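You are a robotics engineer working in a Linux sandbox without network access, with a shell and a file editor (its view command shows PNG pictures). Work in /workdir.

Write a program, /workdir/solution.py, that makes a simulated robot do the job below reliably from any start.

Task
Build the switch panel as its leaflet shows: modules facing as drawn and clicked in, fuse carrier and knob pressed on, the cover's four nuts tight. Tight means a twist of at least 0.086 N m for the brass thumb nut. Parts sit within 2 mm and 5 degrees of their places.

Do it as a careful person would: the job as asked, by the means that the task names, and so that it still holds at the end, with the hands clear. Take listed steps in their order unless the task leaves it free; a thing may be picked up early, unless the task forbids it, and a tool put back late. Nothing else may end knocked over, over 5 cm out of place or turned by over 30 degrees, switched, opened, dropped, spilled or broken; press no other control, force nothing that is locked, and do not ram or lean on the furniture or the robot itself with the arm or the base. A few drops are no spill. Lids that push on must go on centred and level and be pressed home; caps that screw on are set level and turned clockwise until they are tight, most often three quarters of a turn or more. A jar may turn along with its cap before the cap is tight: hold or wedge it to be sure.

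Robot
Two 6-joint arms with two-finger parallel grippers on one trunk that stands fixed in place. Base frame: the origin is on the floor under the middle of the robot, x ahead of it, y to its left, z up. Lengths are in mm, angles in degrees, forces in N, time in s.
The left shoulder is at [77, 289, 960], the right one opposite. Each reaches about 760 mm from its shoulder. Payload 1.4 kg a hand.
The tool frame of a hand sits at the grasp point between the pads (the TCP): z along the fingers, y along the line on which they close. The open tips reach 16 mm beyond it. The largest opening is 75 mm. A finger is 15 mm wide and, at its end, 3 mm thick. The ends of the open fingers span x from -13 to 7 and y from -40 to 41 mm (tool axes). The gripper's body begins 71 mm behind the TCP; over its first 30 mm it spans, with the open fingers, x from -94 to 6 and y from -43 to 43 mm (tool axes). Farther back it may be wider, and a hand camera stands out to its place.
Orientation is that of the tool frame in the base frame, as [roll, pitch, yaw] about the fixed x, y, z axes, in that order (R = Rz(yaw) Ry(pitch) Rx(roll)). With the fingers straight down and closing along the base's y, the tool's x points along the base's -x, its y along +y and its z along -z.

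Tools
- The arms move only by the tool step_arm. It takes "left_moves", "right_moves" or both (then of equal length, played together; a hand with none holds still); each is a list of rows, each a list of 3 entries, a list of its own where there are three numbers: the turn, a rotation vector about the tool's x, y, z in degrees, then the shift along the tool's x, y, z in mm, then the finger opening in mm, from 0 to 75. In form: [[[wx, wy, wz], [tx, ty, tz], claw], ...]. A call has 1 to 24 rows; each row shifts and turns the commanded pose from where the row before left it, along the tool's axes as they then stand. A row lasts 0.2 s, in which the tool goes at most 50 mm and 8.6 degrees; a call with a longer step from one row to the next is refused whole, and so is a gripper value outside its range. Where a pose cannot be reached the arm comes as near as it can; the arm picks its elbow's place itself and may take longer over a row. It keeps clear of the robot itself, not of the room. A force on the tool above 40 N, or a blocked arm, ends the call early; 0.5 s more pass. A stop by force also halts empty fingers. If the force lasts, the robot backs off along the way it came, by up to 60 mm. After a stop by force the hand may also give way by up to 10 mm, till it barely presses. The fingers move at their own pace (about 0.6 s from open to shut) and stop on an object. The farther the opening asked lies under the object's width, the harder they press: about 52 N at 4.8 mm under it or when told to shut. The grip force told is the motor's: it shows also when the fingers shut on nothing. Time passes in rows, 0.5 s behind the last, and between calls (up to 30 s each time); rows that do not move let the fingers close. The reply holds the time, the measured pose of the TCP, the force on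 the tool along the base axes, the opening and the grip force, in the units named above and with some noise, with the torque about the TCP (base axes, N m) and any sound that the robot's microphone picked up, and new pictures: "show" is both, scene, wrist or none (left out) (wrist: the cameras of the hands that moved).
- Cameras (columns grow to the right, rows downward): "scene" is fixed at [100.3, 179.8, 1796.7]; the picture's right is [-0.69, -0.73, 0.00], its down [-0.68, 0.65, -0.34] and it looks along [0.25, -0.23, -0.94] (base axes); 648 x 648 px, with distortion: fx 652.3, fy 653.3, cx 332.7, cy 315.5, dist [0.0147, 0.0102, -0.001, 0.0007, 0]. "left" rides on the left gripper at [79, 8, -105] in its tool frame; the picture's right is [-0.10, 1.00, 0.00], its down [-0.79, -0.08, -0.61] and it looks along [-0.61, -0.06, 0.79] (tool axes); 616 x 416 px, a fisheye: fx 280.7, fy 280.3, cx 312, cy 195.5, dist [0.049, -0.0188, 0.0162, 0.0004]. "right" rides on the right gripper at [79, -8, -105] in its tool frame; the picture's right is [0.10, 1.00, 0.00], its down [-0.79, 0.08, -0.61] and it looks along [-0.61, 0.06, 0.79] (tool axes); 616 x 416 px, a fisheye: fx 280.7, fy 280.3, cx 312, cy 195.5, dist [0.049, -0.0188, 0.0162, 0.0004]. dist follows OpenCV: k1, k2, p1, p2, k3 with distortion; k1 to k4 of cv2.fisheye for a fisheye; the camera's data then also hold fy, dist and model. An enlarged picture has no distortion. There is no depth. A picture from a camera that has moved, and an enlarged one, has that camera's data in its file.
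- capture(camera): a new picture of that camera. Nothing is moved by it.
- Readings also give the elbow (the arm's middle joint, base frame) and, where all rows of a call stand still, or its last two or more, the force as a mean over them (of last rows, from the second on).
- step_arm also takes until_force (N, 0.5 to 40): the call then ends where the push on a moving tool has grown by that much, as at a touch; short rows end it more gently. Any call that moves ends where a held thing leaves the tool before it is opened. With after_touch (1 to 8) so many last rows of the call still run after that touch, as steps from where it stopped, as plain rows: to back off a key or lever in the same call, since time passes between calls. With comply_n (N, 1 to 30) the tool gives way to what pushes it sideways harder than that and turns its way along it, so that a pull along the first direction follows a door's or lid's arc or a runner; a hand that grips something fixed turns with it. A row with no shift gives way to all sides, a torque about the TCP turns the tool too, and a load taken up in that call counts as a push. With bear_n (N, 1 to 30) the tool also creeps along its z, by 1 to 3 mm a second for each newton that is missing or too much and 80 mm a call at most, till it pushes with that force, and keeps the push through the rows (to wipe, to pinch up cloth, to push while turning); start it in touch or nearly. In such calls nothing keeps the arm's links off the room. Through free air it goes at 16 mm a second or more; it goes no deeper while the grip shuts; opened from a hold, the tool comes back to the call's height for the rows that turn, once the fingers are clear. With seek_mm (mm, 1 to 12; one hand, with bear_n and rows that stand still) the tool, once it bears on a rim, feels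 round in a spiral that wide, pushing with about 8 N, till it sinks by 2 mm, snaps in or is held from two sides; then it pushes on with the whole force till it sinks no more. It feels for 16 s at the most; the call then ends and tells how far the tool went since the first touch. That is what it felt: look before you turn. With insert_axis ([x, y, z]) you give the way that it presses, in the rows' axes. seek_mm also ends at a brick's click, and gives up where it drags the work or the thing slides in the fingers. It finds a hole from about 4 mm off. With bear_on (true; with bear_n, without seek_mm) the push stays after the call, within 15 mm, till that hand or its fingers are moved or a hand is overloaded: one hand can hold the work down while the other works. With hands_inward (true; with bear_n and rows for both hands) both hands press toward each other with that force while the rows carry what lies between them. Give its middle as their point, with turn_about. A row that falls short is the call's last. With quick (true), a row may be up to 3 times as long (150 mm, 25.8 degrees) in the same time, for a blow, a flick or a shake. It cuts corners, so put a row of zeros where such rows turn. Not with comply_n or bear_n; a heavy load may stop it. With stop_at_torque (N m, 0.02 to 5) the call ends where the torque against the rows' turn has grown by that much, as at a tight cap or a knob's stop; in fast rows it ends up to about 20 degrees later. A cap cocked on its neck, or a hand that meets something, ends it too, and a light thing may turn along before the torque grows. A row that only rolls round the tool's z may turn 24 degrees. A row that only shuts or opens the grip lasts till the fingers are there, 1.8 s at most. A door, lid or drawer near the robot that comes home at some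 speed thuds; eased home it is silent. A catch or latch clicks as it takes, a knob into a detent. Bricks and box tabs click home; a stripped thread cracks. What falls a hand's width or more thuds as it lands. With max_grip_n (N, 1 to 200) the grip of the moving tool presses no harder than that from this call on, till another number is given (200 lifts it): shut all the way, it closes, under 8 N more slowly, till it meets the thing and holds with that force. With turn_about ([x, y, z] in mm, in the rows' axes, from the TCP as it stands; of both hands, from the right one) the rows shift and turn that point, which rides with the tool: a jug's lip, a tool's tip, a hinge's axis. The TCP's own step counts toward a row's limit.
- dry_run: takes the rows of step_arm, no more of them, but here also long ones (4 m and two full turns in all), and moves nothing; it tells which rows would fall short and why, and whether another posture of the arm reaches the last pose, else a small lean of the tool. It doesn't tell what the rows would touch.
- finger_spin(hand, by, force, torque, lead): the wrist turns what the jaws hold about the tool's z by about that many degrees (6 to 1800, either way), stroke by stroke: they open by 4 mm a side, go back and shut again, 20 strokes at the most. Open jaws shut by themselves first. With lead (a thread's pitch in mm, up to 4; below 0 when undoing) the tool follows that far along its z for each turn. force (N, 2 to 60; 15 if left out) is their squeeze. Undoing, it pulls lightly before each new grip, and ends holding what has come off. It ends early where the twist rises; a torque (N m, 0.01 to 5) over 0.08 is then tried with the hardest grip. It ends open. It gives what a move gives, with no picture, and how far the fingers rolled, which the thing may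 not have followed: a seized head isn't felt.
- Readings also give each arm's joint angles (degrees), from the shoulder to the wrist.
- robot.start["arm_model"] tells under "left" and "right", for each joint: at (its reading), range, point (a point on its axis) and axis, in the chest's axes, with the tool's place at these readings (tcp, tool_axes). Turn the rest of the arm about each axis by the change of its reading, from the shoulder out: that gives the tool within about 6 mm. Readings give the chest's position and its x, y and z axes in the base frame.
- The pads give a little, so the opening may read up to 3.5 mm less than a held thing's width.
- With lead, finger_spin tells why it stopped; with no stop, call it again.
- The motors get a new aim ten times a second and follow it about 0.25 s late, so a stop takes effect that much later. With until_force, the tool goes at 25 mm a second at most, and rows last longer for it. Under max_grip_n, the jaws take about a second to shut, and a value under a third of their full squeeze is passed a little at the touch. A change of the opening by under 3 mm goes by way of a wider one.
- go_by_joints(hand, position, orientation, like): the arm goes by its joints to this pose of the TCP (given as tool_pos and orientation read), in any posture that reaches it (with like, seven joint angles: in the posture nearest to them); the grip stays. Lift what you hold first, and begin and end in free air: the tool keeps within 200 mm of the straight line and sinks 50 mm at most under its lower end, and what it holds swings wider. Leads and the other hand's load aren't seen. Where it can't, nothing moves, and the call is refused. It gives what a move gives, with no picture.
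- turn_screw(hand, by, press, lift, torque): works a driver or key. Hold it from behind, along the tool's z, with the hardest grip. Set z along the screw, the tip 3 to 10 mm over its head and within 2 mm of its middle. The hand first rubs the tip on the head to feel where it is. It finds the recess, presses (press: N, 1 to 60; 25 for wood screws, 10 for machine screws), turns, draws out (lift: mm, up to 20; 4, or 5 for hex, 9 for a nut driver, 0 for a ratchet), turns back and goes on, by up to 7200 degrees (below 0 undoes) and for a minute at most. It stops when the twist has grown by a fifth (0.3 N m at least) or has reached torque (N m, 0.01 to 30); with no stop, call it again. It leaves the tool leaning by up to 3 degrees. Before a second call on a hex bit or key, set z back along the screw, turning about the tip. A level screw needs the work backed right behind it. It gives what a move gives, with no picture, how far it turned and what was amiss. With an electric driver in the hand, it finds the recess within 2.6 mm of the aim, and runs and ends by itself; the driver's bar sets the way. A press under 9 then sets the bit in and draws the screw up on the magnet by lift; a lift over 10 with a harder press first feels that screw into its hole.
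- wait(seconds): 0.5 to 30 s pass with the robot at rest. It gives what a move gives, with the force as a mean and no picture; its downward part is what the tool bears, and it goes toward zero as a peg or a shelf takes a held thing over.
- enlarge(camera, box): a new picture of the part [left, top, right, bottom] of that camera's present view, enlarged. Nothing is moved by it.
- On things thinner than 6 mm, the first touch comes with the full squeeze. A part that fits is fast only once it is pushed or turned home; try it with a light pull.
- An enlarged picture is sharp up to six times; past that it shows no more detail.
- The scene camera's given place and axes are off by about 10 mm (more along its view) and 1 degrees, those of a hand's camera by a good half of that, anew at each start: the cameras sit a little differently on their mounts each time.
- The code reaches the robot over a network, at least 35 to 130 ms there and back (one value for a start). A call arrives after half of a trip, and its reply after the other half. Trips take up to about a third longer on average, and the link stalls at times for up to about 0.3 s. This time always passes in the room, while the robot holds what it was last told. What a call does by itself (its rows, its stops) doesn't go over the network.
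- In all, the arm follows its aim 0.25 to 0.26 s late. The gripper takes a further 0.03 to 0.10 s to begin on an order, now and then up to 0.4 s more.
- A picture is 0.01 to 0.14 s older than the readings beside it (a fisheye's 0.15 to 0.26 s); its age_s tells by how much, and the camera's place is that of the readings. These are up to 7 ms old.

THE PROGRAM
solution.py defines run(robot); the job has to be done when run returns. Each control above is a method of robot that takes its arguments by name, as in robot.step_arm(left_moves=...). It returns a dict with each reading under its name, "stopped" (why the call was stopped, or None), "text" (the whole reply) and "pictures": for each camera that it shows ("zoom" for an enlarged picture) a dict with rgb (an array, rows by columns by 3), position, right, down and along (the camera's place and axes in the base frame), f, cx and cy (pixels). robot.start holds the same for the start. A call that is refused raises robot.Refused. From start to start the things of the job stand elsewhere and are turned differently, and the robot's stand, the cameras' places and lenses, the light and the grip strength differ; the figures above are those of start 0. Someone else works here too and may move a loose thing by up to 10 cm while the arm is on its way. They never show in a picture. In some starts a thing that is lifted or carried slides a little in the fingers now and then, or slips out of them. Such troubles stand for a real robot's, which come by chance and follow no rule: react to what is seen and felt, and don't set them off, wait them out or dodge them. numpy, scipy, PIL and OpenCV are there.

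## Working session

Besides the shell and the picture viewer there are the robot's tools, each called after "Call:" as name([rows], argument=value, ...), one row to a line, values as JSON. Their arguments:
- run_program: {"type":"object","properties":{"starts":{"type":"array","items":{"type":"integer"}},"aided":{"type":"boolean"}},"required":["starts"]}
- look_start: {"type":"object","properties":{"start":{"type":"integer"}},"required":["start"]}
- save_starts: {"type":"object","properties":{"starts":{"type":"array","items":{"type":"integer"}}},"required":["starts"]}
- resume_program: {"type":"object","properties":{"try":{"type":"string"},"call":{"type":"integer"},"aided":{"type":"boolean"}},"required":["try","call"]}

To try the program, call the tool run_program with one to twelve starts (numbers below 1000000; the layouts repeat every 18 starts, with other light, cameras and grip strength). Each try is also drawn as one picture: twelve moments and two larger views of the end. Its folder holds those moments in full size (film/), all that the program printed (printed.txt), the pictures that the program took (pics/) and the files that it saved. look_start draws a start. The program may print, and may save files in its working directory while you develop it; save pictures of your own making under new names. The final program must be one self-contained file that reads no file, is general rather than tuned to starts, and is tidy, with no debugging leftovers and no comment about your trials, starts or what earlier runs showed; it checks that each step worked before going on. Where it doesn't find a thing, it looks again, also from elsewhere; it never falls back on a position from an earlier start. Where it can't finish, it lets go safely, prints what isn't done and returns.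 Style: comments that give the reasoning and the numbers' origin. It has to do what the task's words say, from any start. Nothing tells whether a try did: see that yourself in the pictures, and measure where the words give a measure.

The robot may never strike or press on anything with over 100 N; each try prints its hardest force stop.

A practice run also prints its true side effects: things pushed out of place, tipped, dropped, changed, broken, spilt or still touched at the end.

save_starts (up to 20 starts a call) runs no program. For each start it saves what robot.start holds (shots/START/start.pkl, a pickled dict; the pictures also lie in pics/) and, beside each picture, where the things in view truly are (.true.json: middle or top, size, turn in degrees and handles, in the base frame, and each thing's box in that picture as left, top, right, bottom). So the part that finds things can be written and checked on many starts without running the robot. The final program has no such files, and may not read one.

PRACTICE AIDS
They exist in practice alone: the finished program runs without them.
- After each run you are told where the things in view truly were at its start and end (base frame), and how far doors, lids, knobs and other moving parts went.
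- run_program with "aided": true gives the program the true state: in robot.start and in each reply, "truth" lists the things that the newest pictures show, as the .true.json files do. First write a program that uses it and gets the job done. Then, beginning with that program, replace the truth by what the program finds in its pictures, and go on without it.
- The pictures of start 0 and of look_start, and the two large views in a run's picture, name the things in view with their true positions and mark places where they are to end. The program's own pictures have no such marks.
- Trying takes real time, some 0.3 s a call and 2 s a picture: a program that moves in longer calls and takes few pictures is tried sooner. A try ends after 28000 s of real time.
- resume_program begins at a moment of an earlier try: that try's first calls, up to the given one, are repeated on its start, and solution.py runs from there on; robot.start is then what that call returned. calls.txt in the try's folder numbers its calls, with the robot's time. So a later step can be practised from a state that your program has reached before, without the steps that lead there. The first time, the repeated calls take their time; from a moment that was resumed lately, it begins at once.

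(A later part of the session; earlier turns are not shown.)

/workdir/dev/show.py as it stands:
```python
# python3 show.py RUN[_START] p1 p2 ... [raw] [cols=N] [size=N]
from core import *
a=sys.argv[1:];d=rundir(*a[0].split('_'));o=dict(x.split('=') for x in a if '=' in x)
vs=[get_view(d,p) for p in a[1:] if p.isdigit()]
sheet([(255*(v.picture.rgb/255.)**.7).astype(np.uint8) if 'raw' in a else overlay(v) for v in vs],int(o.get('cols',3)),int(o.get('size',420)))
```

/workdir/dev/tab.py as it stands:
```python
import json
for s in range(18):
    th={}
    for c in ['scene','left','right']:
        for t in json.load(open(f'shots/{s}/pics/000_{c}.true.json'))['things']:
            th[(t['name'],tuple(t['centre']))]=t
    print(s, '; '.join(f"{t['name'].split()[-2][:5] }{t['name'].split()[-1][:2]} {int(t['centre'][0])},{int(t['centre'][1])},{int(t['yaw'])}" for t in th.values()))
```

```bash
cd /workdir/dev; ./sm 042_76 "PLAN|offset" 170 | head -48; python3 show.py 042_76 251 252 254 256 259 262 cols=3 size=520
```

```text
272 c216 p67 PLAN fuse base right 4.2 lean 55 55 odd[-0. 0. -8.] [753. -247.] [470. -155.]
326 c249 p74 PLAN fuse base right 0.5 lean 15 15 [471. -155.] 
367 c278 p81 offset [0.47 -0.11 8.42 0.11 0.1 0.11] short [-0.19 0.83 0.59] [-0.2 0.3 0.4] T [158.1 -73. ] yaw 0 tilt 1 foot 36.0
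374 c284 p82 offset [-0.25 0.79 0.8 -0.22 -0.27 -0.43] short [-2.05 -0.83 -6.75] [1.1 -0.4 -2.8] T [158.1 -74. ] yaw 0 tilt 0 foot 28.0
390 c297 p85 offset [-0.1 0.31 0.58 -0.47 -0.4 -0.5 ] short [-2.69 -0.26 -6.07] [-0.2 -0.1 -3.3] T [158.1 -74. ] yaw 0 tilt 0 foot 28.0
390 c297 p85 PLAN lamp right 0.7 lean 15 15 [528. -162.] 
434 c330 p93 offset [0.27 -1.73 14.9 -0.99 0.56 -0.37] short [0.25 0.92 6.03] [0. -0.3 0.4] T [112.6 -73.8] yaw -179 tilt 1 foot 44.0
440 c336 p94 offset [-0.44 -0.13 -0.46 0.11 -0.08 -0.38] short [-1.17 0.45 -6.77] [0. -0.6 -3. ] T [113.6 -73.8] yaw -180 tilt 0 foot 28.0
456 c351 p97 offset [-0.22 0.11 -0.08 0.37 -0.31 -0.07] short [-1.19 -0.41 -3.99] [0.2 -0.1 -1.7] T [114.6 -73.7] yaw -180 tilt 0 foot 28.0
457 c351 p97 PLAN rocker right 1.3 lean 20 20 [495. -428.] 
492 c379 p104 offset [-0.74 -0.07 8.93 0.25 2.63 -0.01] short [-0.28 0.81 0.53] [0.9 0. 1.1] T [68.1 -73.6] yaw -180 tilt 3 foot 36.0
495 c383 p105 offset [-0.26 -0.07 0.76 0.26 0.34 -0.31] short [-1.12 -0.01 -4.28] [-0.2 -0.7 -1.7] T [68.1 -73.6] yaw -180 tilt 0 foot 28.0
505 c393 p107 offset [0. -0.08 0.59 0.38 -0.02 -0.34] short [-0.93 -0.69 -2.95] [-0.9 -1.1 -1.4] T [68.1 -73.6] yaw -180 tilt 0 foot 28.0
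507 c393 p107 PLAN rocker right 2.4 lean 25 25 [622. -355.] 
546 c422 p114 offset [-0.37 -0.18 9.71 -0.08 0.12 -0.27] short [-0.29 0.32 1.59] [-0.2 -0.2 2.7] T [23.6 -74.3] yaw -180 tilt 1 foot 38.0
551 c426 p115 offset [1.14 -1.11 -0.86 -0.2 -0.6 -0.62] short [-1.45 -0.06 -6.84] [1.6 0.8 -1.5] T [22.6 -74.4] yaw -180 tilt 0 foot 28.0
561 c436 p117 offset [0.73 0.2 -0.28 1.02 -0.27 -0.36] short [-2.5 -0.55 -7.57] [0.2 0.4 -1.9] T [22.6 -74.4] yaw -180 tilt 0 foot 28.0
562 c436 p117 PLAN rocker right 3.3 lean 25 25 [416. -268.] 
611 c467 p124 offset [0.21 -0.39 10.39 -0.25 0.69 -0.38] short [0.03 1.38 1. ] [0.1 0.2 1.8] T [-22. -74.2] yaw -180 tilt 1 foot 38.0
615 c471 p125 offset [0.12 -0.37 1.12 0.19 0.24 -0.35] short [0.25 1.39 0.02] [-2.5 -1.7 0.2] T [-23. -74.2] yaw -180 tilt 0 foot 28.0
624 c481 p127 offset [-0.05 -0.37 0.9 0.17 0.3 -0.42] short [-1.37 -0.04 -2.84] [-5. -4. -0.6] T [-23. -74.2] yaw -180 tilt 0 foot 28.0
625 c481 p127 PLAN rocker right 4.9 lean 57 55 odd[18. -0. 0.] [738. -429.] [395. 85.]
705 c537 p140 PLAN rocker right 6.2 lean 35 35 tilt 85>90 [607. -415.] [404. -140.]
740 c562 p147 PLAN rocker right 6.4 lean 31 25 tilt 84>90 [620. -341.] [406. -145.]
792 c598 p156 PLAN rocker right 0.2 lean 29 55 tilt 84>0 [411. -149.] [605. -425.]
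848 c636 p166 PLAN rocker right 28.8 lean 48 50 tilt 84>90 [619. -413.] [595. -307.]
898 c675 p176 PLAN rocker right 0.3 lean 33 50 tilt 83>0 [597. -307.] [395. -470.]
953 c711 p184 PLAN rocker right 2.5 lean 30 30 [577. -292.] 
992 c739 p191 offset [0.41 0.48 9.62 -0.07 0.64 -0.77] short [-0.38 0.93 0.64] [4.9 0.5 6.5] T [-67.4 -75. ] yaw 179 tilt 1 foot 37.0
996 c743 p192 offset [-0.4 -0.24 0.62 0.18 0. 0.29] short [-2.5 -0.64 -6.17] [-4.7 -3.4 -0.1] T [-66.5 -73.9] yaw -179 tilt 0 foot 28.0
1007 c753 p194 offset [-0.07 -0.25 0.35 0.17 -0.09 0.19] short [-1.41 -0.44 -5.05] [-5.9 -3.7 0.4] T [-66.5 -73.9] yaw -179 tilt 0 foot 28.0
1008 c753 p194 PLAN dimmer right 3.5 lean 40 40 [491. -267.] 
1038 c777 p200 offset [2.16 -3.86 19.49 -1.24 -0.15 -0.11] short [3.18 2.99 10.47] [1. -1.1 4.9] T [-135.4 -70.1] yaw -180 tilt 1 foot 47.0
1055 c786 p202 offset [1.7 -0.83 14.27 -0.49 -0.12 0.45] short [0.89 1.8 5.98] [0.6 -0.1 0.4] T [-132.9 -77.4] yaw -180 tilt 0 foot 43.0
1060 c790 p203 offset [0.11 1. 0.24 0.12 -0.04 0.34] short [-2.2 -0.93 -6.64] [-0.2 -0.2 -1.9] T [-134.2 -75.1] yaw -180 tilt 0 foot 28.0
1073 c802 p205 offset [0.09 0.72 0.35 0.18 -0. 0.22] short [-1.91 -1.61 -6.09] [0.6 0.2 -2.5] T [-134.2 -75.1] yaw -180 tilt 0 foot 28.0
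1074 c802 p205 PLAN usb right 3.9 lean 31 30 odd[-0. -10. -0.] [662. -227.] 
1120 c840 p214 PLAN usb right 22.4 lean 33 55 tilt 178>90 [496. -204.] [449. -268.]
1185 c884 p225 PLAN usb right 1.0 lean 29 55 tilt 84>0 [450. -257.] [500. -170.]
1250 c928 p234 PLAN usb right 2.4 lean 30 30 [526. -170.] 
1286 c955 p241 offset [0.6 0.1 9.71 -0.79 -0.13 -0.34] short [0.11 0.66 1.02] [0.6 0.1 0.8] T [134.3 73.6] yaw -179 tilt 0 foot 37.0
1291 c959 p242 offset [0.85 -0.26 -0.14 -0.11 -0.35 -0.27] short [-2.2 -0.89 -9. ] [0.2 -0.8 -1.9] T [135.3 73.6] yaw -180 tilt 0 foot 28.0
1308 c972 p245 offset [0.83 0.05 -0.01 0.07 -0.24 -0.35] short [-0.28 1.4 -5.32] [1.7 0.7 -1.2] T [135.3 73.6] yaw -180 tilt 0 foot 28.0
1310 c972 p245 PLAN socket right 2.7 lean 35 35 [384. -398.] 
1351 c1003 p252 offset [0.41 -0.85 20.65 -0.27 -0.05 -0.26] short [0.85 1. 11.49] [-3.4 -1. 4.2] T [44.2 76. ] yaw -179 tilt 0 foot 48.0
1362 c1010 p254 offset [1.61 -3.34 20.56 -0.98 -0.24 0.1 ] short [2.69 1.33 11.75] [-0.6 -1.5 4.4] T [44.4 76.5] yaw -179 tilt 1 foot 48.0
1372 c1017 p256 offset [2.13 -2.48 20.4 -0.92 -0.57 0.44] short [3.25 2.2 11.91] [0.1 -1. 3.3] T [45.3 71.8] yaw -179 tilt 1 foot 48.0
1386 c1027 p259 offset [2.49 -6.04 20.75 -1.06 -0.41 -0.53] short [4.14 2.75 11.77] [-0.3 -0.4 4.2] T [45.8 75.7] yaw -179 tilt 1 foot 48.0
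```

View /workdir/dev/v/a.png

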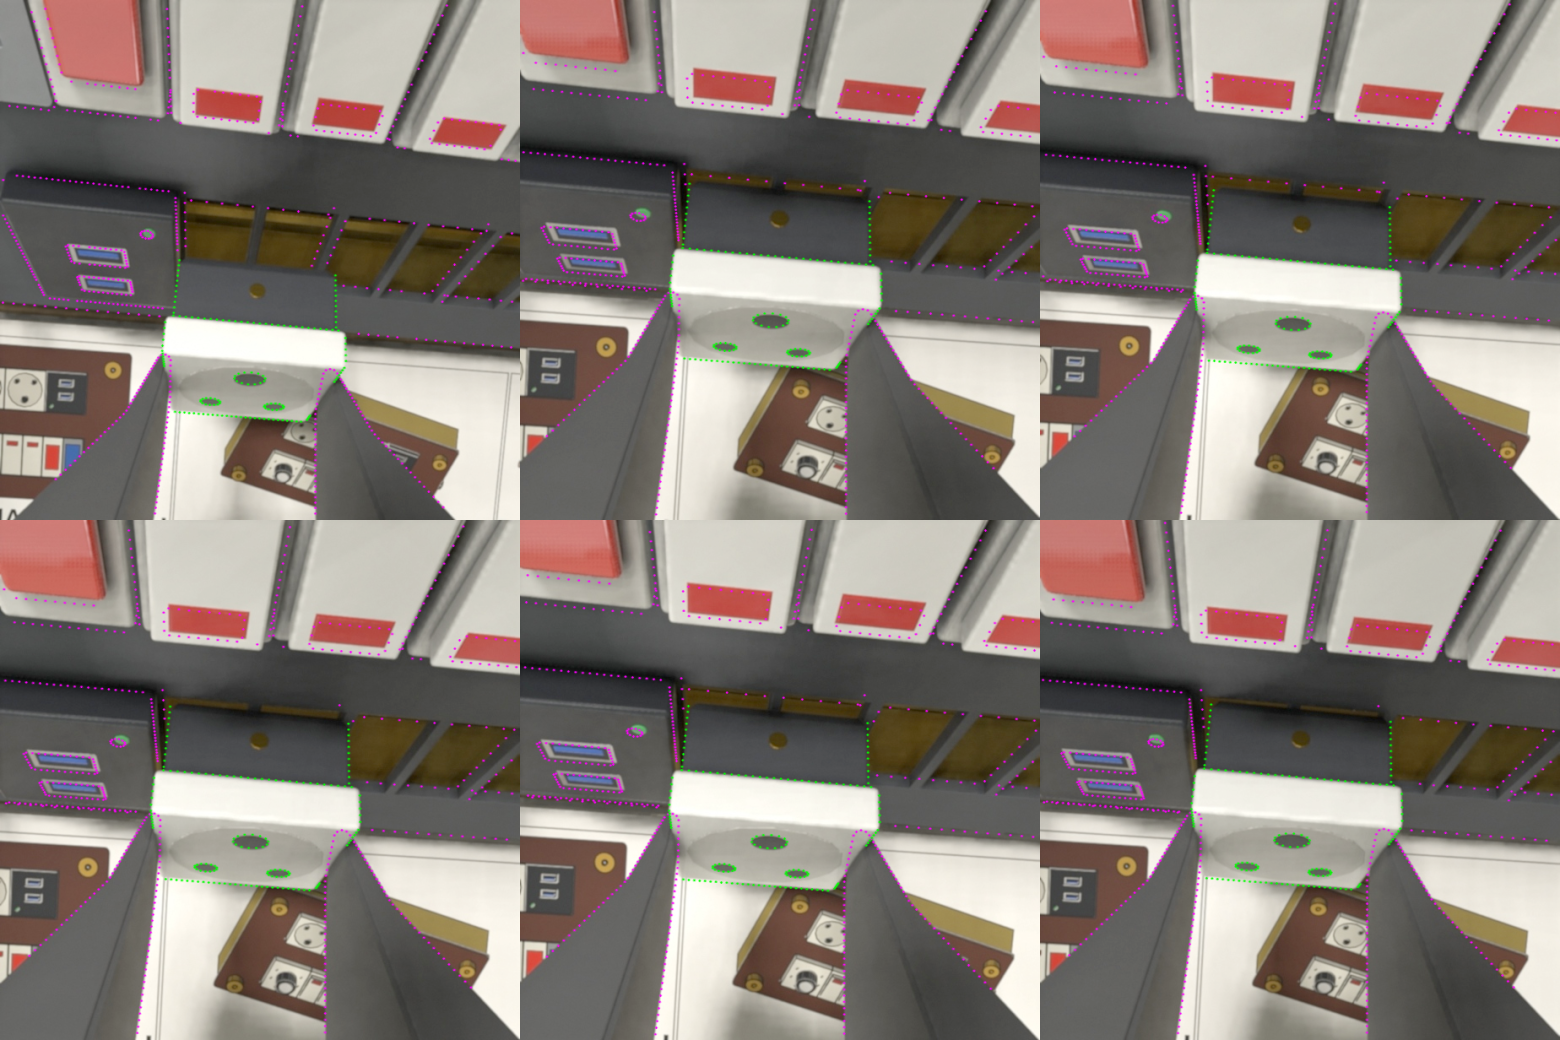

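```bash
cd /workdir/dev; ./rg 042_76 247 262 200; grep -E " p(24[89]|25[0-9]|26[0-2])\b" ../runs/042_start76*/track.txt | cut -c1-200 | head -40; grep -n "def truth_off" -A22 tests/common.py
```

```text
c980 p247 align [-1.75 1.42 -2.12] [0.3 0.68 -0.26] short [-1.72 -0.16 -2.13]
c982 p247 shut 42.8 55.8 [-1.32 0.71 -1.66]
c985 p248 held [0.04 -2.5 1.48 -0.62 0.03 0.41]
c995 p250 align [0.58 -1.49 1.79] [-0.18 0.44 -0.37] short [0.33 0.21 1.12]
c1000 p251 align [0.41 -0.14 -0.35] [0.03 0.06 -0.06] short [0.28 -0.15 -0.32]
c1003 p252 offset [0.41 -0.85 20.65 -0.27 -0.05 -0.26] short [0.85 1. 11.49] [-3.4 -1. 4.2] T [44.2 76. ] yaw -179 tilt 0 foot 48.0
c1003 p252 sunk 0.0
c1007 p253 align [0.43 0.18 -0.11] [0.03 -0.18 0.03] short [0.54 -0.3 0.58]
c1010 p254 offset [1.61 -3.34 20.56 -0.98 -0.24 0.1 ] short [2.69 1.33 11.75] [-0.6 -1.5 4.4] T [44.4 76.5] yaw -179 tilt 1 foot 48.0
c1010 p254 sunk 0.0
c1014 p255 align [-0.53 0.2 -2.22] [-0.13 0.21 -0.12] short [-0.08 0.1 -1.67]
c1017 p256 offset [2.13 -2.48 20.4 -0.92 -0.57 0.44] short [3.25 2.2 11.91] [0.1 -1. 3.3] T [45.3 71.8] yaw -179 tilt 1 foot 48.0
c1017 p256 sunk 0.0
c1021 p257 align [-0.65 0.59 1.2 ] [0.02 -0.12 -0.75] short [-0.1 0.41 1.56]
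c1024 p258 align [0.11 0.3 0.93] [-0.16 -0.07 -0.28] short [0.29 0.23 0.73]
c1027 p259 offset [2.49 -6.04 20.75 -1.06 -0.41 -0.53] short [4.14 2.75 11.77] [-0.3 -0.4 4.2] T [45.8 75.7] yaw -179 tilt 1 foot 48.0
c1027 p259 sunk 0.2
c1033 p260 align [-0.39 0.05 -3.5 ] [-0.17 0.18 0.27] short [-0.57 -0.14 -2.45]
c1037 p261 align [-0.49 0.07 -2.09] [-0.28 0.14 0.04] short [-0.33 -0.13 -2.02]
c1040 p262 offset [4.36 -4.03 20.12 -1.04 -0.34 0.19] short [3.12 2.4 11.53] [-0.5 -1.1 4.1] T [45.4 68.4] yaw -179 tilt 1 foot 48.0
c1040 p262 sunk 0.1
c1041 p262 TROUBLE the socket does not go in ['fit', 'set_in']
33:def truth_off(job,thing,seat):
34-    t=truth_rel(job,{'fuse base':'fuse base','carrier':'carrier'}.get(thing.kind,thing.kind),thing.T[:3,3])
35-    if len(t)<5: return ()
36-    return 'T',(t[0]-seat[:3,3])[:2].round(1),'yaw',round(wrap(t[2]-yaw_of(seat))),'tilt',t[4],'foot',t[6]
37-def go_on(job,count=99):
38-    for _ in range(count):
39-        if not job.left_steps: break
40-        step=job.left_steps[0];ok=job.attempt(job.fit,*step);log('STEP',step[0],ok,round(Wrap.sim))
41-        if not ok: break
42-        job.left_steps.pop(0);checkpoint(job)
43-    job.finish();log('END',len(job.left_steps),'left',round(Wrap.sim))
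44-def true_things():
45-    tr=Wrap.truth or [];return tr['things'] if isinstance(tr,dict) else tr
46-def brief(t): return f"{t['name'][:14]} {np.round(t['centre'])} tilt {t.get('tilt')} yaw {t.get('yaw')} foot {t['foot_top_z'][0]-740:.0f}"
47-_adopt=Lookout.adopt
48-def adopt(self,hand,guess,hk):
49-    ok=_adopt(self,hand,guess,hk)
50-    c=[t for t in true_things() if 'centre' in t and 'panel' not in t['name'] and 'cover' not in t['name'] and np.linalg.norm(np.array(t['centre'][:2])-guess.T[:2,3])<45]
51-    if self.scene.upset: log('  ADOPT',ok,guess.kind,guess.T[:3,3].round(),round(tilt_of(guess.T)),[brief(t) for t in c][:2])
52-    return ok
53-Lookout.adopt=adopt
```

```bash
cd /workdir/dev; cat src/b_arm.py
```

```text
# ----------------------------------------------------------------------------------------------
# The arms
# ----------------------------------------------------------------------------------------------

# Six joints (the readings' third angle is a dummy): shoulder turn, shoulder lift, elbow, wrist
# pitch, wrist swing, roll. Ranges and link lengths are those of robot.start["arm_model"].
JOINT_LOW = np.array([-148.0, -88, 20, -88, 2, -118])  # the elbow is kept short of straight (14)
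JOINT_HIGH = np.array([173.0, 118, 175, 88, 178, 118])
UPPER_ARM, FOREARM, WRIST, HAND = 264.0, np.array([245.0, 0, 60]), 74.0, np.array([-44, 0, -166.3])
# How far a moving joint trails its aim (friction), and how far the link trails the motor (play).
FRICTION = np.array([0.4, 1.2, 0.7, 0.5, 0.6, 0.65])
PLAY = np.array([0.22, 0.0, 0.0, 0.5, 0.3, 0.85])
FULL_GRIP = 200  # as max_grip_n this lifts the limit
STIFFNESS = np.array([80.0, 80, 80, 10, 10, 10])  # N m a radian, from pressing on the table


def turns(axis, degrees):
    """Poses that turn about the axis 0, 1 or 2, for an array of angles."""
    a = np.radians(degrees)
    T = np.zeros(np.shape(a) + (4, 4))
    i, j = (axis + 1) % 3, (axis + 2) % 3
    T[..., axis, axis] = T[..., 3, 3] = 1
    T[..., i, i] = T[..., j, j] = np.cos(a)
    T[..., j, i] = np.sin(a)
    T[..., i, j] = -T[..., j, i]
    return T


def links(sign, q):
    """Poses of elbow, wrist pitch, wrist swing and tool; sign is 1 for the right arm, -1 for the left."""
    q = np.moveaxis(np.asarray(q, float), -1, 0)
    upper = shift(60, -300 * sign, 960) @ turns(2, sign * q[0]) @ shift(20) @ turns(1, q[1])
    elbow = upper @ shift(z=UPPER_ARM) @ turns(1, q[2] - 90)
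    pitch = elbow @ shift(*FOREARM) @ turns(1, q[3] - 90)
    swing = pitch @ shift(z=-WRIST) @ turns(0, -sign * (q[4] - 90))
    return elbow, pitch, swing, swing @ turns(2, -sign * q[5]) @ pose(DOWN, HAND)


def forward(sign, q):
    return links(sign, q)[-1]


def backward(sign, T):
    """Joint angles for tool poses; NaN where the arm is too short."""
    R = T[..., :3, :3] @ DOWN
    wrist = T[..., :3, 3] - R @ HAND - [60, -300 * sign, 960]
    azimuth = np.degrees(np.arctan2(wrist[..., 1], wrist[..., 0]))
    M = turns(2, -azimuth)[..., :3, :3] @ R
    pitch = np.arctan2(M[..., 0, 2], M[..., 2, 2])
    swing = np.degrees(np.arcsin(np.clip(M[..., 1, 2], -1, 1)))
    roll = np.degrees(np.arctan2(M[..., 1, 0], M[..., 1, 1]))
    out = np.hypot(wrist[..., 0], wrist[..., 1]) - 20 + WRIST * np.sin(pitch)
    up = wrist[..., 2] + WRIST * np.cos(pitch)
    lower = np.linalg.norm(FOREARM)
    cos = (out ** 2 + up ** 2 - UPPER_ARM ** 2 - lower ** 2) / (2 * UPPER_ARM * lower)
    bend = np.arccos(np.where(np.abs(cos) < 1, cos, np.nan))
    lift = np.degrees(np.arctan2(out, up) - np.arctan2(lower * np.sin(bend), UPPER_ARM + lower * np.cos(bend)))
    elbow = np.degrees(bend + np.arctan2(FOREARM[2], FOREARM[0]))
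    return np.stack([sign * azimuth, lift, elbow, np.degrees(pitch) - lift - elbow + 180,
                     90 + sign * swing, -sign * roll], -1)


def spare(q):
    """Degrees left to the nearest joint limit (negative beyond it)."""
    return np.nan_to_num(np.minimum(q - JOINT_LOW, JOINT_HIGH - q).min(-1), nan=-99.0)


def jacobian(sign, q):
    """Shift (mm) and turn (degrees) of the tool, in the base's axes, for a degree of each joint."""
    T = forward(sign, q + np.r_[np.zeros((1, 6)), 0.01 * np.eye(6)])
    S = T[1:, :3, :3] @ T[0, :3, :3].T
    return 100 * np.c_[T[1:, :3, 3] - T[0, :3, 3], np.degrees(S[:, [2, 0, 1], [1, 2, 0]])].T


class Trouble(Exception):
    """A step did not work out; the caller may try it again in another way."""


class NotFound(Trouble):
    """Something was looked for everywhere, from several sides."""


class Arm:
    """Drives one arm in terms of its joint readings.

    The rows of step_arm add up on the commanded pose, so the joint angles of that pose (the aim)
    are kept here. A joint comes to rest short of its aim by its friction; that lag is learnt for
    both directions and added to the aim.
    """

    def __init__(self, robot, side):
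        self.robot, self.side, self.sign = robot, side, 1 if side == "right" else -1
        self.note(robot.start)
        self.lose_step()
        self.claw = min(75.0, self.width)
        self.sense = np.zeros(6)  # at which end of its play each joint stands
        self.forget_lag()

    def forget_lag(self):
        self.lag, self.practised, self.tries = {1: FRICTION.copy(), -1: -FRICTION}, self.q, 0

    def note(self, reply):
        def reading(name):
            return np.array(reply[f"{self.side}_{name}"], float)

        self.reply, self.force, self.moment = reply, reading("wrist_force"), reading("moment")
        self.width, self.squeeze = float(reading("grip_width")), float(reading("grasp_force"))
        # The angles are rounded to 0.1 degrees; the tool's position tells them more finely.
        q = np.delete(reading("joint angles"), 2)
        J = jacobian(self.sign, q)[:3]
        self.q = q + J.T @ np.linalg.solve(J @ J.T + 4 * np.eye(3), reading("tool_pos") - forward(self.sign, q)[:3, 3])

    def lose_step(self):
        """The commanded pose now lies somewhere near where the arm stands."""
        self.aim, self.goal, self.way, self.in_step = self.q.copy(), self.q.copy(), np.zeros(6), False

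    def fall_in_step(self):
        """Make sure of the commanded pose; only go_by_joints sets it outright. For free air."""
        q = np.clip(self.aim, JOINT_LOW - [0, 0, 4, 0, 0, 0], JOINT_HIGH)
        T = forward(self.sign, q)
        with contextlib.suppress(self.robot.Refused):
            self.note(self.robot.go_by_joints(
                hand=self.side, position=T[:3, 3].tolist(), like=np.insert(q, 2, 0).tolist(),
                orientation=Rotation.from_matrix(T[:3, :3]).as_euler("xyz", degrees=True).tolist()))
            self.aim, self.in_step = q, True

    def play(self, aims, pace=1.0, **options):
        """Lead the aim through these joint angles; pace is the share of the longest row allowed."""
        steps, last = [], self.aim
        for aim in np.clip(aims, JOINT_LOW - [0, 0, 4, 0, 0, 0], JOINT_HIGH):
            for count in itertools.count(1):
                between = np.linspace(last, aim, count + 1)
                T = forward(self.sign, between)
                rows = np.array([twist(inv(a) @ b) for a, b in zip(T, T[1:])])
                if (np.linalg.norm(rows.reshape(-1, 2, 3), axis=2) < pace * np.array([48, 8.3])).all():
                    break
            steps += zip(between[1:], rows)
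            last = aim
        for first in range(0, len(steps), 24):
            part = steps[first:first + 24]
            rows = [[row[3:].tolist(), row[:3].tolist(), self.claw] for _, row in part]
            self.note(self.robot.step_arm(**{self.side + "_moves": rows}, **options, **({"quick": True} if pace > 1 else {})))
            self.aim = part[-1][0]
            if self.reply["stopped"]:
                self.lose_step()
                raise Trouble(f"the {self.side} arm was stopped: {self.reply['stopped']}")

    def lead(self):
        return np.where(self.way > 0, self.lag[1], self.lag[-1]) * np.abs(self.way)

    def behind(self):
        return (np.abs(self.q - self.goal) > FRICTION + 2.5).any()

    def follow(self, path, pace=1.0, **options):
        """Go through these joint readings, each joint aimed ahead by its lag."""
        if np.isnan(path).any():
            raise Trouble(f"a path is out of the {self.side} arm's reach")
        aims = []
        for q in path:
            step = q - self.goal
            way = np.where(np.abs(step) > 0.06, np.sign(step), self.way)
            if (way != self.way).any():  # take up the friction first, so that all joints start together
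                self.way = way
                aims.append(self.goal + self.lead())
            self.goal, self.sense = q, np.clip(self.sense + step / (PLAY + 0.1), -1, 1)
            aims.append(q + self.lead())
        self.play(aims + aims[-1:] * (2 if pace > 1 else 0), pace, **options)  # a quick move takes longer to settle
        if self.behind():  # so does the elbow near full stretch
            self.play(aims[-1:] * 4)
        # The robot does not follow toward its own body or past its reach, and forgets that part of the way.
        if self.behind():
            log("OUT OF STEP", self.q - self.goal, self.reply["text"][:300])  #DEV
            self.lose_step()
            raise Trouble(f"the {self.side} arm fell short")

    def learn(self):
        """After a free move: what the joints fell short by is added to their lag.

        They stick and slip by some 0.2 degrees, so the more tries at one place, the less each counts.
        """
        self.tries = 1 + self.tries * (np.abs(self.goal - self.practised).max() < 5)
        self.practised = self.goal.copy()
        share = max(0.3, 1 / (0.35 + self.tries))
        lag = np.clip((self.lead() + share * (self.goal - self.q)) * self.way, -0.6, 2 * FRICTION + 1)
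        for way in (1, -1):
            self.lag[way] = np.where(self.way == way, way * lag, self.lag[way])

    def bear(self, force):
        """Bear down on what the tool touches with this force (N), by aiming the joints past it, and ease off again."""
        for newtons in (force, 0):
            torque = -newtons * jacobian(self.sign, self.q)[2] * np.degrees(1e-3)
            self.way = np.where(np.abs(torque) > 0.1, np.sign(torque), self.way)
            with contextlib.suppress(Trouble):  # a joint that stays far behind its aim counts as blocked
                self.play(np.linspace(self.aim, self.goal + self.lead() + np.degrees(torque / STIFFNESS), 4)[1:])

    def set_claw(self, opening, grip=FULL_GRIP):
        if abs(opening - self.claw) > 0.5 or opening == 0:
            self.claw = float(np.clip(opening, 0, 75))
            self.play([self.aim] * 2, max_grip_n=grip)
```

```bash
cd /workdir/dev; ./rg 042_80 140 195 190 "PLAN|offset|TROUBLE|STOPPED|ADOPT|OUT OF|held|align" | head -50; echo ...; ./rg 042_80 280 300 250
```

```text
c575 p140 align [0.39 1.18 3.31] [0.02 -0.34 -0.14] short [0.64 0.76 2.05]
c578 p141 align [-0.44 -0.65 0.04] [0.06 -0.11 0.03] short [-0.33 -0.47 -0.11]
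c583 p142 held [1.13 0.15 -0.11 0.07 -0.42 0.15]
c595 p145 PLAN rocker left 2.6 lean 30 30 [381. 115.] 
c605 p147 align [0.99 -0.25 -0.03] [-0.52 -0.04 0.2 ] short [0.19 -1. -0.91]
c610 p148 held [-1.09 -0.14 1.12 -0.26 0.81 -0.07]
c621 p150 align [-0.53 -0.68 -5.44] [-0.25 -0.61 0.11] short [-1.28 -0.75 -5.48]
c624 p151 align [-0.06 2.95 1.69] [-10.05 5.77 1.37] short [-0.24 0.05 1.66]
c627 p152 TROUBLE the rocker is not where it should be ['fit', 'set_in', 'bring', 'align', 'sight']
c650 p157 PLAN rocker left 5.9 lean 30 30 [380. 116.] 
c658 p159 align [1.92 -0.01 2.58] [0.03 -0.12 0.13] short [0.59 -0.3 1.97]
c663 p160 held [-0.86 0.05 0.02 0.03 0.39 0.15]
c674 p162 align [0.52 -1.76 2.21] [-0.94 -0.38 -0.15] short [0.22 -2.61 1.01]
c679 p163 align [0.21 -2.18 0.31] [0.69 -0.26 -0.95] short [0.15 -1.35 0.53]
c682 p164 align [0.07 1.82 -0.51] [-8.96 0.05 -0.43] short [-0.49 0.06 -0.4 ]
c687 p165 TROUBLE the rocker is not where it should be ['fit', 'set_in', 'bring', 'align', 'sight']
c689 p165 OUT OF STEP [0.23 -1.67 8.03 -5.28 0.21 0.33] time: 961.1
c712 p170 PLAN rocker left 6.4 lean 40 40 [381. 118.] 
c720 p172 align [1.31 -1.06 1.15] [0.12 -0.22 0.42] short [-0.3 0.29 0.14]
c725 p173 held [1.07 0.63 0.33 0.99 0.75 0.4 ]
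c729 p173 STOPPED step_arm stopped in row 4 (left hand): the force on the tool passed its limit at 40 N (the readings are from after the stop); the commanded pose is now the measured one
c729 p173 TROUBLE the left arm was stopped: stopped in row 4 (left hand): the force on the tool passed its limit at 40 N (the readings are from after the stop); the commanded pose is now
c751 p178 PLAN rocker left 8.0 lean 40 40 [561. 234.] 
c759 p180 align [0.65 -0.9 3.79] [-0.01 -0.77 -0.05] short [0.29 -0.61 1.4 ]
c762 p181 align [-1.62 -0.55 -1.73] [0.09 0.33 -0.07] short [-1.46 -0.73 -1.91]
c767 p182 held [-1.61 0.11 -2. -0.09 0.78 -0.2 ]
c772 p183 TROUBLE a pose is out of the left arm's reach ['fit', 'set_in', 'bring', 'align', 'lower', 'reading']
c793 p188 PLAN rocker left 13.3 lean 40 40 [562. 233.] 
c803 p190 align [-0.99 -0.78 1.91] [0. -0.21 0.2 ] short [-1.14 -0.39 -0.48]
c808 p191 held [-0.95 -0.15 -2.25 -0.6 0.85 -0.18]
c815 p192 STOPPED step_arm stopped in row 7 (left hand): the force on the tool passed its limit at 40 N (the readings are from after the stop); the commanded pose is now the measured on
c815 p192 TROUBLE the left arm was stopped: stopped in row 7 (left hand): the force on the tool passed its limit at 40 N (the readings are from after the stop); the commanded pose is no
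...
c1201 p280 align [0.73 -0.9 0.33] [-0.6 -0.31 -0.73] short [-0.14 -0.09 0.15]
c1206 p281 align [-1.24 -0.03 -2.86] [-0.21 0.19 -0.11] short [-1.43 -0.14 -2.85]
c1209 p282 align [-0.52 0.32 0.44] [-0.19 0.02 -0.06] short [-0.26 0.46 0.39]
c1212 p283 offset [-0.01 0.28 11.29 0.17 -0.47 -0.14] short [0.84 0.99 3.02] [0.4 -1. 1.6] T [-1.1 -0.5] yaw 0 tilt 0 foot 39.0
c1212 p283 sunk 0.0
c1216 p284 offset [0.41 0.33 1.83 0.04 -1.07 -0.13] short [-1.05 -0.44 -1.17] [-0.4 -0.8 -1.3] T [-1.1 -0.5] yaw 0 tilt 0 foot 29.0
c1220 p285 align [1.93 -0.62 6.14] [0.06 -0.39 -0.13] short [1.19 -0.12 4.42]
c1223 p286 align [0.82 0.3 0.85] [0.08 -0.17 -0.04] short [0.97 0.18 0.88]
c1229 p287 offset [0.59 0.09 0.74 0.11 -0.84 -0.23] short [-2.26 -1.27 -0.96] [0.1 1.4 -0.9] T [-0.1 -0.4] yaw 0 tilt 0 foot 28.0
c1229 p287 STEP socket True 1755
c1229 p287 PLAN cover left 3.7 lean 20 20 [546. 370.] 
c1239 p289 align [2.04 0.86 4.6 ] [0.02 -0.46 0.1 ] short [1.28 0.82 3.07]
c1242 p290 align [0.81 -0.79 0.06] [-0.01 0.07 -0.06] short [0.59 -0.81 -0.29]
c1244 p290 shut 25.5 53.3 [1.76 -0.41 1.28]
c1247 p291 held [-1.82 -0.03 -1.17 0.02 -0.35 -0. ]
c1248 p291 STOPPED step_arm stopped in row 24 (left hand): the held thing left the tool; the commanded pose is now the measured one
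c1248 p291 TROUBLE the left arm was stopped: stopped in row 24 (left hand): the held thing left the tool; the commanded pose is now the measured one ['fit', 'set_in', 'travel', 'go', 'follow', 'play']
c1249 p291 HEARD heard: thud
c1259 p293 gone nut [359.96 257.12]
c1261 p294 ident 1 [496. 190. 755.] [('nut', 0.0, 0), ('nut', 0.0, 45)]
c1267 p296 ident 1 [380. 230. 755.] [('nut', 0.92, 88), ('nut', 0.12, 1)]
c1269 p297 ident 1 [426. 322. 755.] [('nut', 0.55, 66), ('nut', 0.07, 1)]
c1271 p298 ident 1 [428. 362. 755.] [('nut', 0.31, 66), ('nut', 0.03, 0)]
c1273 p299 ident 1 [474. 364. 755.] [('nut', 0.35, 66), ('nut', 0.06, 0)]
c1275 p300 ident 1 [424. 398. 755.] [('nut', 0.34, 66), ('nut', 0.05, 1)]
```

```bash
cd /workdir/dev; cat src/h_look.py | sed -n 1,110p; cat core.py | head -60
```

```text
# ----------------------------------------------------------------------------------------------
# Moving about and looking
# ----------------------------------------------------------------------------------------------

CARRYING = 0.5  # loads go at this share of full speed: about 100 mm a second


class Lookout:
    """Moves the hands through free air and keeps the scene up to date from their pictures."""

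    def __init__(self, robot):
        self.robot, self.scene, self.room = robot, Scene(robot), Room()
        self.planner = Mover(self.scene, self.room)
        self.base, self.cover = self.scene.base, self.scene.cover
        self.right, self.left = self.scene.hands
        self.parked, self.busy = set(), None  # hands that are out of the way; the thing that is worked on

    def travel(self, hand, T):
        """Bring a hand to pose T; the other one makes room."""
        for other in self.scene.hands:
            if other is not hand:
                self.park(other)
        self.go(hand, hand.reading(T))

    def go(self, hand, q):
        self.parked.discard(hand)
        if not hand.in_step:
            hand.fall_in_step()
        hand.follow(self.planner.route(hand, q, hand.claw), CARRYING if self.scene.held(hand) else 1.0)
        hand.fall_in_step()

    def park(self, hand):
        if hand not in self.parked:
            self.go(hand, backward(hand.sign, parking(hand)))
            self.parked.add(hand)

    def look(self, hand, points=None, margin=15.0):
        """A picture at rest: the whole view, or an enlarged one of these points and a margin (mm)."""
        hand.note(self.robot.wait(seconds=0.5))
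        if points is None:
            return View(self.scene, hand, self.robot.capture(camera=hand.side)["pictures"][hand.side])
        X = apply(inv(hand.T @ hand.eye), np.reshape(points, (-1, 3)))
        uv, size = hand.lens.project(X), np.array(hand.lens.rgb.shape[1::-1])
        # Beyond six times, enlarging brings out nothing more.
        side = np.clip(np.ptp(uv, axis=0).max() + 2 * margin * hand.lens.f[0] / np.linalg.norm(X, axis=1).min(), size[0] / 6, 400)
        corner = np.clip((uv.min(0) + uv.max(0) - side) / 2, 0, size - side)
        reply = self.robot.enlarge(camera=hand.side, box=np.r_[corner, corner + side].round().astype(int).tolist())
        return View(self.scene, hand, reply["pictures"]["zoom"])

    def look_at(self, hand, point, **how):
        """A whole view with the point in it, or None if the hand has no such view."""
        T = self.planner.viewpoint(hand, np.r_[point[:2], TABLE + 20], **how)
        if T is None:
            return None
        self.travel(hand, T)
        return self.look(hand)

    def nearer(self, point):
        """The hands, the one whose shoulder is nearer to the point first."""
        return sorted(self.scene.hands, key=lambda hand: hand.sign * point[1])

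    def check_fingers(self, hand):
        """See where the fingers lie in the picture: that tells how the camera sits on the hand."""
        tips = [(x, y * (hand.width / 2 + 10), z) for x, z in ((5, FINGER_TIP), (-30, -12), (5, -20)) for y in (-1, 1)]
        return self.look(hand, apply(hand.T, tips), 12).track(None, 0.7)

    def bearings(self, view):
        """Put the arm's model right from all that shows in a whole view; notes which parts are gone."""
        if self.base.known and view.shows(self.base) > 0.25 and not view.track(self.base, 0.6):
            self.scene.loosen(self.base, (20, 0, 0, 5))  # it stands loose on the table
            if not view.track(self.base, 0.7):
                doubt = self.scene.P.copy()
                self.scene.loosen(self.base, (50, 0, 0, 15))
                if not find_large(view, self.base):
                    self.scene.P = doubt
        table = colours(view.picture.smooth, view.hand.grey)["table"]
        things = [thing for thing in self.scene.known if thing is not self.base and thing.parent is None]
        for thing in sorted(things, key=lambda thing: np.linalg.norm((thing.T - view.camera)[:3, 3]))[:7]:
            if view.shows(thing) > 0.7 and not view.track(thing, 0.7):
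                mask = silhouette(view, [(thing.model.corners, thing.T)])
                if (table * mask).sum() > 0.7 * mask.sum():
                    log("gone", thing.kind, thing.T[:2, 3])  #DEV
                    self.scene.lose(thing)
        self.room.learn(view)

    def calibrate(self):
        """Find the base, and learn each arm's errors by looking at it from several sides."""
        for hand in (self.left, self.right):
            self.park(hand)
            hand.set_claw(75)
        for hand in self.scene.hands:
            if not any(self.check_fingers(hand) for _ in range(2)):
                log("fingers not found")  #DEV
        for hand in self.scene.hands:
            seen, guess = 0, np.array([400.0, 30.0])  # the base stands between the arms
            for turned in (0, 70, -40, 30, 0, -70):
                view = self.look_at(hand, self.base.T[:2, 3] if self.base.known else guess, turned=turned * hand.sign)
                if view is not None:
                    seen += find_large(view, self.base)
                    self.room.learn(view)
                    guess = self.room.corner + [165, -450]  # in front of the leaflet
                    log("calib", hand.side, turned, seen, self.room.corner, twist(self.base.T))  #DEV
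                if seen == 3:
                    break
        if not self.base.known:
            raise Trouble("the base was not found")

    def missing_parts(self):
        return [thing for thing in self.scene.things if not thing.known and thing.kind not in DRAWINGS]

import glob,pickle,sys,time,json
from PIL import Image
for _f in sorted(glob.glob('/workdir/dev/src/*.py'))+['/workdir/dev/hooks.py']: exec(compile(open(_f).read(),_f,'exec'))
def log(*a): print(*a)
def track_log(*a): pass
View.__init__=_init
def rundir(n,start=''): return sorted(glob.glob(f'/workdir/runs/{int(n):03d}_start{start}*'))[0]
def get_view(d,p):
    scene,hand,data,kinds=undump(f'{d}/views/{p}.pkl');data['rgb']=cv2.imread(f'{d}/views/{p}.jpg')[...,::-1]
    for t in scene.things: t.model=base_model() if t.kind=='base' else cover_model() if t.kind=='cover' else part_model(t.kind,getattr(t,'fallen',False))
    scene.upset=getattr(scene,'upset',set())
    for k,seat in getattr(scene,'fixed',[]): scene.base.model.add(merged(k),seat)
    hand.seen_at=hand.q.copy();return View(scene,hand,data)
def overlay(v,things=None):
    im=(255*(v.picture.rgb/255.)**.7).astype(np.uint8)
    for t in [None]+list(v.scene.known if things is None else things):
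        T=v.scene.expect(v.hand,t)[0];m=v.fingers if t is None else t.model
        P=visible_edges(m,T,v.picture,() if t is None else v.screens(t))[0]
        for u in v.picture.project(apply(T,P)): cv2.circle(im,(int(u[0]*8),int(u[1]*8)),6,(255,0,255) if t is None or t.kind=='base' else (0,255,0),-1,cv2.LINE_AA,3)
    return im
def sheet(ims,cols=3,size=420):
    ims=[cv2.resize(i,(int(i.shape[1]*size/i.shape[0]),size),interpolation=cv2.INTER_AREA) for i in ims];w=max(i.shape[1] for i in ims)
    ims=[np.pad(i,((0,0),(0,w-i.shape[1]),(0,0))) for i in ims];ims+=[ims[0]*0]*(-len(ims)%cols)
    Image.fromarray(np.vstack([np.hstack(ims[i:i+cols]) for i in range(0,len(ims),cols)])).save('/workdir/dev/v/a.png')
def draw_boxes(v,im,boxes,clip):
    for T,h in boxes:
        c=np.array(list(itertools.product((-1,1),repeat=3)))*h
        for a in c:
            for e in c:
                if (a!=e).sum()==1:
                    P=apply(T,np.linspace(a,e,500));P=P[(P[:,2]>739)&(P[:,0]<clip)];X=apply(inv(v.camera),P);X=X[X[:,2]>0]
                    for u in v.picture.project(X):
                        if 0<=u[0]<im.shape[1] and 0<=u[1]<im.shape[0]: im[int(u[1]),int(u[0])]=(255,255,0)
    return im

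def next_view(v,d,p):
    """the view p seen with the scene as it stands after v"""
    w=get_view(d,p);h=v.scene.hands[w.scene.hands.index(w.hand)];h.q,h.sense,h.width=w.hand.q,w.hand.sense,w.hand.width
    w.scene,w.hand=v.scene,h;v.scene.arrive(h);return w
def tr(v,t,least=.55):
    f=v.fit(t);b=v.scene.expect(v.hand,t)[0];sd=np.sqrt(np.diag(v.scene.doubt(v.scene.expect(v.hand,t)[1])));ok=f.share>least and v.scene.absorb(v.hand,t,f)
    print(t.kind,ok,round(f.share,2),f.count,'chi',round(getattr(f,'chi',-1),1),twist(inv(b)@f.T),'sd',sd);return f
```

```bash
cd /workdir/dev; python3 show.py 042_80 150 151 152 163 164 165 173 192 291 cols=3 size=500; ls ../runs/042_start80*/film | head -20; sed -n '727,731p;813,817p;1247,1250p' ../runs/042_start80*/calls.txt | cut -c1-220
```

```text
00_0s.png
01_49s.png
02_97s.png
03_196s.png
04_310s.png
05_474s.png
06_656s.png
07_810s.png
08_1004s.png
09_1371s.png
10_1689s.png
11_2049s.png
727 1027.4 s step_arm
728 1028.2 s step_arm
729 1029.3 s step_arm
730 1030.1 s go_by_joints
731 1035.5 s step_arm
813 1150.2 s capture
814 1153.1 s step_arm
815 1154.9 s step_arm
816 1155.7 s go_by_joints
817 1161.1 s step_arm
1247 1779.0 s capture
1248 1785.0 s step_arm
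1249 1785.7 s go_by_joints
1250 1786.9 s step_arm
```

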